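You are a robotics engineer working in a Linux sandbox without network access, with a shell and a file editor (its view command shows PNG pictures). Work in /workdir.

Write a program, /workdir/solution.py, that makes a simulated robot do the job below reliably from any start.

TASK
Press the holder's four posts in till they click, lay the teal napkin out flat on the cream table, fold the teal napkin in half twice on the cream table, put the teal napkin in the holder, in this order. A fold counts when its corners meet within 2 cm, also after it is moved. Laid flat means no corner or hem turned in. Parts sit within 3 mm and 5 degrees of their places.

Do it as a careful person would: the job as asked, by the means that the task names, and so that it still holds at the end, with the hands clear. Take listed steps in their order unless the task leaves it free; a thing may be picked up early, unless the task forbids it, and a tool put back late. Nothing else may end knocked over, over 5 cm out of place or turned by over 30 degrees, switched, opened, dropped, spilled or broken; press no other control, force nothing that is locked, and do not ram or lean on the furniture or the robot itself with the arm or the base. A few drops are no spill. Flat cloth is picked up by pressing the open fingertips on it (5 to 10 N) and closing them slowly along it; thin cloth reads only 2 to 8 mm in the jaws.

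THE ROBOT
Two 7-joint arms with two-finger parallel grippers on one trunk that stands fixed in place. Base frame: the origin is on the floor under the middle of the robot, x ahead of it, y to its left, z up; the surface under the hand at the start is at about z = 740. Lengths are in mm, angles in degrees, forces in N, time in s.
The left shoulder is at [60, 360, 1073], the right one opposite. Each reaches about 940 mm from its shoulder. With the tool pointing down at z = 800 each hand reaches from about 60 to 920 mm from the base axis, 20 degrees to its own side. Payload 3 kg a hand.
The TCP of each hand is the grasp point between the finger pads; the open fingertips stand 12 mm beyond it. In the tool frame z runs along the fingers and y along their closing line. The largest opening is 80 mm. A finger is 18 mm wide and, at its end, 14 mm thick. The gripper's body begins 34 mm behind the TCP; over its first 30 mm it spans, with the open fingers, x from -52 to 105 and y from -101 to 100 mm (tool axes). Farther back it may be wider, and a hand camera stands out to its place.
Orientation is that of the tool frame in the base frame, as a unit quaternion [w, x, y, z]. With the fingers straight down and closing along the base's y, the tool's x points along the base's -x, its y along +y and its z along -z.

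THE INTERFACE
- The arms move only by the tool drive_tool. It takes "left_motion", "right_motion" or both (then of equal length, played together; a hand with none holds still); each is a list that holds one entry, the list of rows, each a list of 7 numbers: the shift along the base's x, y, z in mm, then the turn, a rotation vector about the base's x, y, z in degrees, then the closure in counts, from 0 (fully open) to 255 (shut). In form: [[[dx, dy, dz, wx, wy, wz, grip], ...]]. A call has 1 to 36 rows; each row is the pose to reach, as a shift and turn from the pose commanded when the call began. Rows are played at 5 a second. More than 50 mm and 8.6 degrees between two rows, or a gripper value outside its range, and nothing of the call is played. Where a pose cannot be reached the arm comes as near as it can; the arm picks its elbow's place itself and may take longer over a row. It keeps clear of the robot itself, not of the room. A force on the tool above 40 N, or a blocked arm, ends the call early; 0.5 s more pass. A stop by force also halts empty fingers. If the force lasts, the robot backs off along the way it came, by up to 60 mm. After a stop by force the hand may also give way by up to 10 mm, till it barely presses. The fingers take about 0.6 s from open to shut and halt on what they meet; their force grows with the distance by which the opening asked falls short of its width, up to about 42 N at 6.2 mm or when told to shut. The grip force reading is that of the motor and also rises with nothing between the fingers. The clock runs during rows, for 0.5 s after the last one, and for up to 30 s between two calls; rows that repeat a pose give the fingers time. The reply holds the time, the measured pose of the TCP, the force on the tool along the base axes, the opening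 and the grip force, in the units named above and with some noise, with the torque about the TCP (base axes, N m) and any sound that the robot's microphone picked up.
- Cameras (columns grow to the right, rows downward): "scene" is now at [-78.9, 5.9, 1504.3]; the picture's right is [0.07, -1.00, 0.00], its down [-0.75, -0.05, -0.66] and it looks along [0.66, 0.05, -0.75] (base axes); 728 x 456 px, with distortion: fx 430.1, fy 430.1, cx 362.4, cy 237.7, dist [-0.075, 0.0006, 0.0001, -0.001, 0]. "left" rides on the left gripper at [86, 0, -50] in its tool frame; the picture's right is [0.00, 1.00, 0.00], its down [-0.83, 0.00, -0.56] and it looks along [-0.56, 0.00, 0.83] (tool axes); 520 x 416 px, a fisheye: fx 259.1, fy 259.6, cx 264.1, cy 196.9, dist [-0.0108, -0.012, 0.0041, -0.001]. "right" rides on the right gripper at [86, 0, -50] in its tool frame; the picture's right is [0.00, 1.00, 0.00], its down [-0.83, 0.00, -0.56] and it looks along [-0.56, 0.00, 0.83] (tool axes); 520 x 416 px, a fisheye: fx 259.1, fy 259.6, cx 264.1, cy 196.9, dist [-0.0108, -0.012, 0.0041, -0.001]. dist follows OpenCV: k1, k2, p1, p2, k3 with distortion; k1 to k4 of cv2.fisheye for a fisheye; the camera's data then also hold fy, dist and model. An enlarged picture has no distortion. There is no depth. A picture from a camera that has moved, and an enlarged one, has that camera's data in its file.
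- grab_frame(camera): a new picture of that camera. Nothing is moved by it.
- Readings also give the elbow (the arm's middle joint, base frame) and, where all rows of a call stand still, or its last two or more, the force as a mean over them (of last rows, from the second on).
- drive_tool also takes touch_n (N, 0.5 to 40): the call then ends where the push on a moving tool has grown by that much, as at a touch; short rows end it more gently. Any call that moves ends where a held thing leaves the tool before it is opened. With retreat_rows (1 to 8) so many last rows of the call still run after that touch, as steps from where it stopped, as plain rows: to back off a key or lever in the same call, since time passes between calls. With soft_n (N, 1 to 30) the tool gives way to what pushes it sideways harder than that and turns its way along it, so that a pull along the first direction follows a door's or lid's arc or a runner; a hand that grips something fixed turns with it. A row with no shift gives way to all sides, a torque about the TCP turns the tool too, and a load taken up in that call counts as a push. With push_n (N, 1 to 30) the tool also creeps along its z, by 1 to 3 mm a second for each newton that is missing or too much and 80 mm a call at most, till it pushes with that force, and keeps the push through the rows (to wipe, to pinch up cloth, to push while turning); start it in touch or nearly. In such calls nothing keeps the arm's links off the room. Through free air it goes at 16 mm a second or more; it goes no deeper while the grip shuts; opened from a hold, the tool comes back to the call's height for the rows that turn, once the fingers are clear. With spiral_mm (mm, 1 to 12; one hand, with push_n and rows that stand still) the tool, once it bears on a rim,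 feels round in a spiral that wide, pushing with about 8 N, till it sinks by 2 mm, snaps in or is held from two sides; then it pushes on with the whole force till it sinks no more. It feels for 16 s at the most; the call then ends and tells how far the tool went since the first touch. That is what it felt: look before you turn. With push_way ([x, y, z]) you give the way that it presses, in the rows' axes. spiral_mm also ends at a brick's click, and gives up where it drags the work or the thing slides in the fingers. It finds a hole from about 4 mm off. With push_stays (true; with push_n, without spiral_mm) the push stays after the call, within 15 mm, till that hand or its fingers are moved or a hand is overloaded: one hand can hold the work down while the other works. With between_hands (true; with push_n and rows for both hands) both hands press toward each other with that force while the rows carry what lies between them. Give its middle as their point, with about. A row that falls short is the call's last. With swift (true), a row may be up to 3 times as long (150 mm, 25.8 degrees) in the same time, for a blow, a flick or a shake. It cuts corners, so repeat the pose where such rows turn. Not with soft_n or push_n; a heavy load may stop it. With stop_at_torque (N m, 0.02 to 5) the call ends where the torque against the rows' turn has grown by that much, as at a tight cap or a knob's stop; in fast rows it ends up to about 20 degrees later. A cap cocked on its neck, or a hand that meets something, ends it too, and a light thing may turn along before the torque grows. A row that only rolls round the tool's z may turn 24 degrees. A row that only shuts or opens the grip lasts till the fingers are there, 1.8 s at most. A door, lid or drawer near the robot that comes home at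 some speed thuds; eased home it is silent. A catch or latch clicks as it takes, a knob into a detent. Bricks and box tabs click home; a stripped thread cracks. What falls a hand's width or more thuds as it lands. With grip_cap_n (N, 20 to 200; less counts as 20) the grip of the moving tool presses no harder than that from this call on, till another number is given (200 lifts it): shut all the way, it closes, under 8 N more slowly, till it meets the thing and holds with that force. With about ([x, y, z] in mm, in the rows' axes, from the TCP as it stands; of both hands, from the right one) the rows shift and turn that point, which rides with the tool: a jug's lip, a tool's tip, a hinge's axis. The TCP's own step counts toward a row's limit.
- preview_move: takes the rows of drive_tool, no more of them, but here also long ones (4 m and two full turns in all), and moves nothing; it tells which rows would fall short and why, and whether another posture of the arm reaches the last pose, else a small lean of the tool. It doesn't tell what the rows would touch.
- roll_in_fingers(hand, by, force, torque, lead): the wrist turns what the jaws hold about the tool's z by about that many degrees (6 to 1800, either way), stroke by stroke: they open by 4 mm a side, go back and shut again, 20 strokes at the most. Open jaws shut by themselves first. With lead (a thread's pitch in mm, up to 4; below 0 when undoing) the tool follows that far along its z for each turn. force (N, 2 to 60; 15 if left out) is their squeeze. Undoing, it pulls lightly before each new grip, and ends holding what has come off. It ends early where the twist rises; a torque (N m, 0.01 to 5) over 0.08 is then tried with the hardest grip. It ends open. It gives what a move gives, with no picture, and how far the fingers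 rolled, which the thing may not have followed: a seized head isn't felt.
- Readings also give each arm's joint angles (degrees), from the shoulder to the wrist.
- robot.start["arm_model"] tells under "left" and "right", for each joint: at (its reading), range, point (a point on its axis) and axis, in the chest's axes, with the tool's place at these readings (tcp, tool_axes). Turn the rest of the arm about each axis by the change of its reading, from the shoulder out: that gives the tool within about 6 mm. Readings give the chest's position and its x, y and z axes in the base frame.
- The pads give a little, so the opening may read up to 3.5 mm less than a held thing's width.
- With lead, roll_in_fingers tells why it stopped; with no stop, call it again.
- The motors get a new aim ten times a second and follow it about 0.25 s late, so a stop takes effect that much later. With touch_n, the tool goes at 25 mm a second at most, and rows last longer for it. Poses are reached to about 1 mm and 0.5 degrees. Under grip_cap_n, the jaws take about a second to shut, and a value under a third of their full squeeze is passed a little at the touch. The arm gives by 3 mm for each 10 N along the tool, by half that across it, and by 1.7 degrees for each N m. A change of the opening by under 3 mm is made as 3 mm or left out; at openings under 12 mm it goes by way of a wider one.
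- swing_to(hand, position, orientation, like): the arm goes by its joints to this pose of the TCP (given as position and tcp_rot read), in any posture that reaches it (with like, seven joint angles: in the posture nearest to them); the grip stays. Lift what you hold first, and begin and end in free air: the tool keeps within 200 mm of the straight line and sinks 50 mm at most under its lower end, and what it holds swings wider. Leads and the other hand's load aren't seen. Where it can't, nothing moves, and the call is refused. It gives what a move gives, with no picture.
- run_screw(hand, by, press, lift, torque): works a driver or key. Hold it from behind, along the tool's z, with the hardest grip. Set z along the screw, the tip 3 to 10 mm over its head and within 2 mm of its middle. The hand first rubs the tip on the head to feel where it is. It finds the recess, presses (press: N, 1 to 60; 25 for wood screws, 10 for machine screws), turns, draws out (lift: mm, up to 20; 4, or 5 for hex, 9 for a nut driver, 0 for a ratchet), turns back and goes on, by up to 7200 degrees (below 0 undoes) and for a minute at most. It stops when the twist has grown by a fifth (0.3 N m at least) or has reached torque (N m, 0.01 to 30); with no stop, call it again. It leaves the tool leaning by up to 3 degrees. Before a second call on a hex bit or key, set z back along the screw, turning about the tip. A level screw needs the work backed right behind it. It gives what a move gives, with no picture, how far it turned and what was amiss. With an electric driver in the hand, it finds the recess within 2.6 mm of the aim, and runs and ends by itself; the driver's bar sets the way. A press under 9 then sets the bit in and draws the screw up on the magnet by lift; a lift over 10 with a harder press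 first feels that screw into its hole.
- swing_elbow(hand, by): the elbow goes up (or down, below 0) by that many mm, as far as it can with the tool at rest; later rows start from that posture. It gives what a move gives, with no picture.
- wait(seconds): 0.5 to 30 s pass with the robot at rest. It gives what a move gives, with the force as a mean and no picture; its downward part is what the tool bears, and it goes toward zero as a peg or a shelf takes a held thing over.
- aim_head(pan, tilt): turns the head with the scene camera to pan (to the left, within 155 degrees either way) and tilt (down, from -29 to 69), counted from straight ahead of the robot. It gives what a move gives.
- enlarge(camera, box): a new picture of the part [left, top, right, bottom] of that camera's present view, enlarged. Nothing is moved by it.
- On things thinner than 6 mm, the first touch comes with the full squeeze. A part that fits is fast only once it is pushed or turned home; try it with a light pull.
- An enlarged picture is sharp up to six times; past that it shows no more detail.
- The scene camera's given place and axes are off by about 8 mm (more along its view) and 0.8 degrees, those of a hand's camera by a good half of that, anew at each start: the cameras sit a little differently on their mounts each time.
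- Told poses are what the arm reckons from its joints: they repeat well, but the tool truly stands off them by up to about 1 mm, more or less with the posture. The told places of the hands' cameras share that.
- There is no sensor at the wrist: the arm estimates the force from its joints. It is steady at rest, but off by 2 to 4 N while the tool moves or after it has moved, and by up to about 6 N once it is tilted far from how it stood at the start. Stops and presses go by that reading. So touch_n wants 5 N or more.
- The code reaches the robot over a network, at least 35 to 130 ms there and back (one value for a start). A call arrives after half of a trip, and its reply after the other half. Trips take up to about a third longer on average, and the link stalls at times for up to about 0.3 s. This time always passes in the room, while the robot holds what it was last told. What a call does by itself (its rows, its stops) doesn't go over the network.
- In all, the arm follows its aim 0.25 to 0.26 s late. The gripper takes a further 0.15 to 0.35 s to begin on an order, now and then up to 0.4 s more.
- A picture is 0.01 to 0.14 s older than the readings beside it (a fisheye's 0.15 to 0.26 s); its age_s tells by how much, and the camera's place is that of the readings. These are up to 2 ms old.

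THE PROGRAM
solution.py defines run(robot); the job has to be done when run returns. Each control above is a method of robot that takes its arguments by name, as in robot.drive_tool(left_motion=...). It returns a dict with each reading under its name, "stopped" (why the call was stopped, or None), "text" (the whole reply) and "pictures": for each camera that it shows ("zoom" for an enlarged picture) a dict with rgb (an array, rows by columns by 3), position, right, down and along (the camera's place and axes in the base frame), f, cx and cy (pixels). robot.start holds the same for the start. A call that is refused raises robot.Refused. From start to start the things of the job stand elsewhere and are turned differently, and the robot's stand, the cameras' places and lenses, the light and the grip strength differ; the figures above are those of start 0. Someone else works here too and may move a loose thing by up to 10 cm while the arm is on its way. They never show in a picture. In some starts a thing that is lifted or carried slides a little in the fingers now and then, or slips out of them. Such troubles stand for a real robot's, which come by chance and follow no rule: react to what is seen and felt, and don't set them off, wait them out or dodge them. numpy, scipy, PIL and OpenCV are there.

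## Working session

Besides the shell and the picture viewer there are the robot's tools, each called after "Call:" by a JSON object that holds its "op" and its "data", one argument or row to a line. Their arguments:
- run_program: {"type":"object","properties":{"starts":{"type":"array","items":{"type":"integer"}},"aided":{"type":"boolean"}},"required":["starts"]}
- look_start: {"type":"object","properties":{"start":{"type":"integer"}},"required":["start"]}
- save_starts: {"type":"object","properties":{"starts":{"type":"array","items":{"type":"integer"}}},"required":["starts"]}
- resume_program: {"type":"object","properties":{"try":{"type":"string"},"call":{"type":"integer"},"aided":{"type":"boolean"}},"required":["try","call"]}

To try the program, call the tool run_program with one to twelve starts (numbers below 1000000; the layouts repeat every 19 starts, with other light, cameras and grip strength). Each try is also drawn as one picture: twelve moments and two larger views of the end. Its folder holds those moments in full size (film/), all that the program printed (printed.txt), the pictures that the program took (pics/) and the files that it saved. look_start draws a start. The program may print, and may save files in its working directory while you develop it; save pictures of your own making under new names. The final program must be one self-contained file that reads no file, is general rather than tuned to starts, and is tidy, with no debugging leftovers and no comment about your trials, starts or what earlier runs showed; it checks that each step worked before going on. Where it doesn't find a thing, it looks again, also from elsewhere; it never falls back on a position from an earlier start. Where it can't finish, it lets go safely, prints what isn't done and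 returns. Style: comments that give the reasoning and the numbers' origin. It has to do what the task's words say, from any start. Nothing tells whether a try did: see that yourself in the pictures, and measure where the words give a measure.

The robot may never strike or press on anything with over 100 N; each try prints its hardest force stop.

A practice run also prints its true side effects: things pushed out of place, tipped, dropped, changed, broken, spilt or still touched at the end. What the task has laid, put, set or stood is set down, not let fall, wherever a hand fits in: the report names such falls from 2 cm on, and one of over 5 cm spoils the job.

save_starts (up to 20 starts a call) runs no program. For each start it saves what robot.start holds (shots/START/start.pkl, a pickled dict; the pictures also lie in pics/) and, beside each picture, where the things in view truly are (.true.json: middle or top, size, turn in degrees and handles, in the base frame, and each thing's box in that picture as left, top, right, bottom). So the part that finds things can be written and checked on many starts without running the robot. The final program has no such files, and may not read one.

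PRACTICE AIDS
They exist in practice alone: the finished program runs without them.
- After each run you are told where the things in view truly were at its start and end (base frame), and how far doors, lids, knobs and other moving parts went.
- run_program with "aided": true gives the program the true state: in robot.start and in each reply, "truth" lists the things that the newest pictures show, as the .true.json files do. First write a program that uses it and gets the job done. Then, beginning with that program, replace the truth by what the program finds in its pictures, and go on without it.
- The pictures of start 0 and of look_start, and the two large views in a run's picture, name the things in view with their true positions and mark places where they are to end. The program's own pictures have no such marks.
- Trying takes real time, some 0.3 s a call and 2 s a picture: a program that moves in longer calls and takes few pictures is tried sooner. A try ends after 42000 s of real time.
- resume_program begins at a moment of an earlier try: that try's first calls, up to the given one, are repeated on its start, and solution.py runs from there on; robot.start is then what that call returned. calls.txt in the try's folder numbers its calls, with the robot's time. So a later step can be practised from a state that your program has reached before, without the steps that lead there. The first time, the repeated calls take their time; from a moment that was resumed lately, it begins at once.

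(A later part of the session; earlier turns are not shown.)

```bash
cd /workdir; grep "SEE\|corner\|quarter\|move\|scrape\|turn" runs/161_start130/log.txt | tail -52 | cut -c1-200; cat /tmp/v3.py; python3 /tmp/v3.py 6 161_start130:corner
```

```text
SEE s0 #36 [612.  98.  90.] 365 360 fill 0.934 cell [0.45, 0.9, 0.93] area 123 C 3 | open 0.93 top 763 hems 376 362 332 332 diag 518 469 z [741 741 741 763] t 894
  quarter 0 0.91
  corner right [433 -83] (array([426, -86]), np.float64(38.5)) c0 out 13 z 1
  quarter 1 0.45
  quarter 2 0.84
  corner left [789 266] (array([788, 274]), np.float64(40.0)) c2 out 5 z 1
  quarter 3 0.84
  corner left [435 278] (array([426, 282]), np.float64(33.5)) c1 out 11 z 1
 turn -1
SEE slid #42 [621.  90.   2.] 370 356 fill 0.91 cell [0.33, 0.89, 0.91] area 120 C 3 | open 0.91 top 764 hems 371 363 334 329 diag 516 469 z [741 741 741 764] t 942
 scrape
SEE slid #45 [569.  44.  -1.] 364 360 fill 0.897 cell [0.34, 0.82, 0.88] area 118 C 3 | open 0.91 top 771 hems 368 368 337 321 diag 514 468 z [741 741 742 771] t 991
  quarter 0 0.59
 turn -1
SEE slid #48 [620.  88.   4.] 365 343 fill 0.893 cell [0.02, 0.82, 0.85] area 112 C 3 | open 0.86 top 760 hems 325 367 315 330 diag 514 427 z [741 741 741 758] t 1019
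 scrape
SEE slid #51 [539.  65. -63.] 363 356 fill 0.898 cell [0.0, 0.89, 0.92] area 116 C 2 | open 0.9 top 771 hems 374 315 354 344 diag 510 470 z [741 741 741 771] t 1064
  quarter 3 0.69
SEE s0b #52 [539.  65. -63.] 363 356 fill 0.898 cell [0.0, 0.89, 0.92] area 116 C 2 | open 0.9 top 771 hems 374 315 354 344 diag 510 470 z [741 741 741 771] t 1064
 move tips -1 {'left': array([381, 121]), 'right': array([ 488, -128])}
SEE s0 #55 [582. 120. -83.] 360 349 fill 0.898 cell [0.0, 0.91, 0.93] area 113 C 2 | open 0.88 top 767 hems 358 335 311 321 diag 503 430 z [741 741 752 742] t 1118
  quarter 1 0.73
  corner right [767  -2] (array([776, -10]), np.float64(65.0)) c1 out 5 z 1
  quarter 2 0.91
  corner left [726 316] (array([732, 325]), np.float64(42.5)) c0 out 17 z 1
 turn -1
SEE slid #60 [622. 100.   4.] 372 354 fill 0.862 cell [0.24, 0.9, 0.91] area 114 C 1 | open 0.86 top 764 hems 359 334 310 316 diag 498 430 z [741 741 743 741] t 1162
 scrape
SEE slid #63 [611.  76. -26.] 368 366 fill 0.921 cell [0.46, 0.91, 0.94] area 124 C 3 | open 0.94 top 759 hems 373 371 338 334 diag 515 484 z [741 744 743 749] t 1208
  quarter 0 0.89
  corner right [371  -7] (array([363, -12]), np.float64(34.5)) c1 out 9 z 4
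SEE mended #65 [611.  77. -25.] 368 366 fill 0.921 cell [0.46, 0.91, 0.94] area 124 C 3 | open 0.94 top 759 hems 373 371 338 334 diag 515 484 z [741 744 743 749] t 1217
 move hem -1 {'left': array([528, 278]), 'right': array([390,  20])}
SEE s0 #70 [604.  98. -90.] 366 361 fill 0.935 cell [0.42, 0.9, 0.92] area 124 C 3 | open 0.94 top 761 hems 365 375 344 339 diag 525 480 z [741 742 741 758] t 1269
  quarter 0 0.89
  corner right [425 -82] (array([423, -88]), np.float64(35.0)) c1 out 8 z 2
  quarter 1 0.81
  corner right [776 -80] (array([783, -85]), np.float64(47.0)) c0 out 16 z 1
  quarter 2 0.42
  quarter 3 0.9
  corner left [423 278] (array([421, 282]), np.float64(33.0)) c2 out 6 z 1
 turn 1
SEE slid #76 [618.  84.  -1.] 370 358 fill 0.926 cell [0.45, 0.91, 0.92] area 123 C 3 | open 0.93 top 757 hems 361 373 351 343 diag 524 485 z [741 742 741 757] t 1318
 turn 1
SEE slid #79 [619.  85.  -4.] 372 354 fill 0.921 cell [0.43, 0.9, 0.92] area 121 C 3 | open 0.93 top 758 hems 373 359 352 338 diag 524 481 z [741 742 741 754] t 1343
 scrape
SEE slid #82 [577.  42.  -5.] 362 357 fill 0.898 cell [0.31, 0.84, 0.87] area 116 C 3 | open 0.89 top 768 hems 368 372 330 291 diag 513 441 z [741 741 741 760] t 1387
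  quarter 0 0.0
  quarter 3 0.0
 turn 1
SEE slid #85 [603.  98.  -9.] 365 349 fill 0.912 cell [0.0, 0.87, 0.91] area 116 C 3 | open 0.9 top 760 hems 349 343 323 336 diag 516 434 z [741 742 741 760] t 1414
 scrape
# usage: v3.py cols run:idx-or-tags ...   raw pictures
import pickle,cv2,numpy as np,sys
cols=int(sys.argv[1]); out=[]; W=1560//cols; Hh=W*4//5
for a in sys.argv[2:]:
  r,idx=a.split(':'); S=pickle.load(open(f'/workdir/runs/{r}/seen.pkl','rb'))
  for i in ([int(i) for i in idx.split(',')] if idx[0].isdigit() else [i for i,d in enumerate(S) if d['tag'] in idx.split(',') or d['tag']+d['camera'][0] in idx.split(',')]):
    im=cv2.resize(cv2.imdecode(S[i]['picture']['rgb'],1)[...,::-1],(W,Hh),interpolation=cv2.INTER_AREA); im=(255*(im/255.)**0.7).astype(np.uint8)
    cv2.putText(im,f"{r} {i} {S[i]['tag']} {S[i]['camera'][0]}",(3,14),0,.5,(0,0,255),1); out.append(im)
while len(out)%cols: out.append(out[0]*0)
cv2.imwrite('/workdir/v/a.png',np.vstack([np.hstack(out[k:k+cols]) for k in range(0,len(out),cols)]))
```

View /workdir/v/a.png

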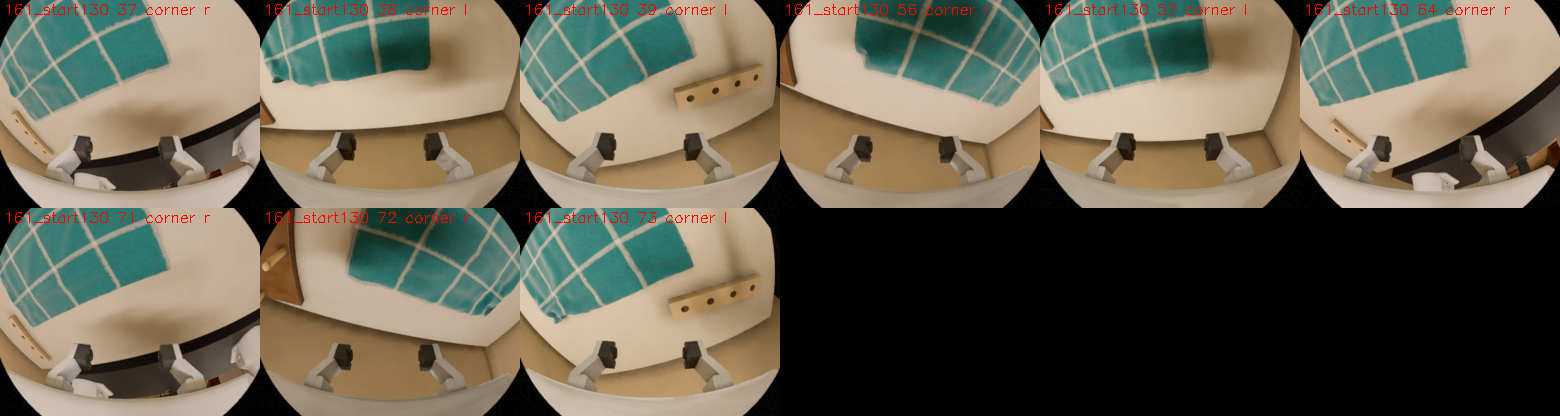

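```bash
cd /workdir; grep -n "SEE\|move\|lost\|pinch" runs/161_start130/log.txt | head -42 | cut -c1-190; python3 /tmp/v3.py 5 161_start130:s0,slid
```

```text
94:SEE s0 #0 [482. 228.  66.] 222 149 fill 0.728 cell [0.0, 0.0, 0.07] area 24 C 0 | open 0.18 top 805 hems 136 132 122 116 diag 86 222 z [741 742 805 744] t 314
95: move tip -1 {'left': array([444, 212])}
97:  pinch <[441.7 209.5 752.9] yaw -59 lean [-3.1  5.2]> off [9. 0. 0.] F [ 5.4  1.  15.6] w [4.1] t 330.4
99:SEE s0 #2 [516. 224.  -3.] 257 156 fill 0.661 cell [0.0, 0.0, 0.08] area 27 C 2 | open 0.21 top 786 hems 153 150 221 268 diag 71 159 z [756 741 762 741] t 352
100: move tip -1 {'left': array([605, 189])}
102:  pinch <[596.9 182.2 752. ] yaw -33 lean [ 0. -0.]> off [ 1.7  0.2 -0.4] F [ 7.6  3.6 23.1] w [2.4] t 372.7
104:SEE s0 #4 [584. 107. -28.] 426 184 fill 0.66 cell [0.0, 0.0, 0.55] area 52 C 0 | open 0.41 top 784 hems 276 211 244 123 diag 127 393 z [740 747 761 741] t 393
105: move tips -1 {'left': array([456, 245]), 'right': array([580,  58])}
108:  pinch <[453.7 243.9 752.9] yaw -0 lean [-6.  0.]> <[574.7  60.2 752. ] yaw 11 lean [0. 0.]> off [ 1.1  0.1 -0. ] [2.  0.1 0. ] F [ 6.7  6.4  5.9 15.8] w [2.4, 2.2] t 416.5
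113:SEE s0 #7 [586. 107.   5.] 326 326 fill 0.765 cell [0.0, 0.48, 0.87] area 81 C 1 | open 0.64 top 771 hems 264 349 234 235 diag 331 423 z [741 741 743 741] t 443
114: move tips 1 {'left': array([644, 244]), 'right': array([725,  10])}
117:  pinch <[642.8 245.6 752. ] yaw 10 lean [0. 0.]> <[725.7  12.  752. ] yaw 16 lean [0. 0.]> off [1.3 0.2 0.1] [ 0.9  0.3 -0.2] F [ 7.9  7.   5.1 26.9] w [1.7, 1.9] t 467.1
121:  lost {'left': <[ 395.6  225.3 1105.2] yaw -10 lean [-15.8   0.1]>, 'right': <[ 396.5  -28.6 1104.7] yaw -4 lean [-16.  -0.]>} [0.0, 1.9]
123:SEE s0 #10 [488.  25.  43.] 301 176 fill 0.681 cell [0.0, 0.11, 0.57] area 36 C 0 | open 0.28 top 786 hems 211 187 26 31 diag 40 183 z [751 748 758 741] t 493
124: move tips -1 {'left': array([559, 118]), 'right': array([402, -50])}
127:  pinch <[549.1 117.4 752. ] yaw -32 lean [ 0. -0.]> <[395.4 -41.2 752.9] yaw 76 lean [-1.5 -5.8]> off [ 2.3  0.1 -0.1] [1.5 0.5 0.1] F [ 6.4  7.   7.4 21. ] w [4.8, 2.6] t 522.0
132:SEE s0 #13 [502. 108. -79.] 358 204 fill 0.622 cell [0.0, 0.26, 0.38] area 45 C 0 | open 0.36 top 774 hems 152 315 125 171 diag 164 303 z [741 753 741 754] t 560
133: move tips 1 {'left': array([555, 148]), 'right': array([459, -50])}
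136:  pinch <[552.4 148.5 752. ] yaw -23 lean [ 0. -0.]> <[456.  -45.8 752. ] yaw 22 lean [0. 0.]> off [ 2.4 -0.  -0.1] [ 2.  -0.1  0.5] F [ 6.6  6.8  6.1 20.3] w [2.6, 1.7] t 582.2
141:SEE s0 #16 [743.  89.  83.] 307 176 fill 0.685 cell [0.0, 0.09, 0.46] area 37 C 0 | open 0.3 top 775 hems 82 152 194 309 diag 134 280 z [741 741 741 751] t 614
142: move tips -1 {'left': array([705, 198]), 'right': array([736, -25])}
146:  pinch <[700.8 196.6 752. ] yaw -6 lean [ 0. -0.]> <[730.1 -23.7 752. ] yaw -2 lean [ 0. -0.]> off [2.8 0.1 0.1] [1.5 0.1 0.3] F [ 5.5  7.1  4.4 35.1] w [2.4, 2.2] t 634.7
151:SEE s0 #19 [521. 124.  89.] 348 216 fill 0.564 cell [0.03, 0.16, 0.6] area 42 C 0 | open 0.35 top 781 hems 161 241 279 309 diag 88 341 z [741 741 741 750] t 660
152: move tips -1 {'left': array([455, 262]), 'right': array([443, -21])}
155:  pinch <[452.5 261.5 752.9] yaw -21 lean [-5.6  2.1]> <[439.1 -16.5 752. ] yaw 72 lean [0. 0.]> off [ 1.8  0.1 -0. ] [ 3.1 -0.1  0.1] F [ 6.3  6.4  2.9 15.7] w [2.9, 2.9] t 680.8
160:SEE s0 #22 [525. 100. -80.] 397 227 fill 0.589 cell [0.0, 0.21, 0.64] area 53 C 1 | open 0.42 top 773 hems 270 267 275 211 diag 64 364 z [743 741 741 741] t 706
161: move tips 1 {'left': array([439, 243]), 'right': array([603,  88])}
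164:  pinch <[436.7 243.8 752.9] yaw -52 lean [-3.7  4.7]> <[603.9  90.3 752. ] yaw 46 lean [0. 0.]> off [2.2 0.  0. ] [0.8 0.3 0.2] F [ 5.   7.1 -0.6 13.8] w [2.4, 2.2] t 728.9
169:SEE s0 #25 [674. 115.  -6.] 373 330 fill 0.846 cell [0.28, 0.81, 0.86] area 104 C 2 | open 0.8 top 764 hems 327 300 335 324 diag 487 420 z [741 741 741 764] t 755
170: move tips -1 {'left': array([530, 266]), 'right': array([549,  23])}
173:  pinch <[530.8 267.7 752. ] yaw -5 lean [ 0. -0.]> <[547.9  24.7 752. ] yaw 23 lean [0. 0.]> off [1.1 0.  0.1] [ 1.3  0.3 -0.3] F [ 8.4  7.4  3.  13.2] w [1.9, 0.0] t 773.3
174:  pinch <[557.2  32.4 752. ] yaw 23 lean [0. 0.]> off [ 1.2  0.3 -0.2] F [ 7.9  3.5 15.7] w [1.9] t 783.7
179:SEE s0 #28 [575.  67. -10.] 354 311 fill 0.841 cell [0.09, 0.73, 0.89] area 93 C 2 | open 0.73 top 766 hems 365 268 252 313 diag 386 447 z [741 741 741 761] t 813
184:SEE slid #31 [627.  79.  85.] 347 335 fill 0.856 cell [0.02, 0.78, 0.89] area 100 C 2 | open 0.75 top 767 hems 356 286 238 323 diag 387 449 z [741 741 741 765] t 842
185: move hem -1 {'left': array([485, 231]), 'right': array([456, -44])}
190:  pinch <[476.1 237.6 752.9] yaw -6 lean [-6.   0.6]> <[449.1 -52.6 752. ] yaw -6 lean [ 0. -0.]> off [1.  0.1 0.2] [ 1.1  0.2 -0.1] F [ 5.6  7.7  6.1 18. ] w [2.4, 2.4] t 859.8
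194:SEE s0 #36 [612.  98.  90.] 365 360 fill 0.934 cell [0.45, 0.9, 0.93] area 123 C 3 | open 0.93 top 763 hems 376 362 332 332 diag 518 469 z [741 741 741 763] t 894
206:SEE slid #42 [621.  90.   2.] 370 356 fill 0.91 cell [0.33, 0.89, 0.91] area 120 C 3 | open 0.91 top 764 hems 371 363 334 329 diag 516 469 z [741 741 741 764] t 942
212:SEE slid #45 [569.  44.  -1.] 364 360 fill 0.897 cell [0.34, 0.82, 0.88] area 118 C 3 | open 0.91 top 771 hems 368 368 337 321 diag 514 468 z [741 741 742 771] t 991
218:SEE slid #48 [620.  88.   4.] 365 343 fill 0.893 cell [0.02, 0.82, 0.85] area 112 C 3 | open 0.86 top 760 hems 325 367 315 330 diag 514 427 z [741 741 741 758] t 1019
224:SEE slid #51 [539.  65. -63.] 363 356 fill 0.898 cell [0.0, 0.89, 0.92] area 116 C 2 | open 0.9 top 771 hems 374 315 354 344 diag 510 470 z [741 741 741 771] t 1064
226:SEE s0b #52 [539.  65. -63.] 363 356 fill 0.898 cell [0.0, 0.89, 0.92] area 116 C 2 | open 0.9 top 771 hems 374 315 354 344 diag 510 470 z [741 741 741 771] t 1064
```

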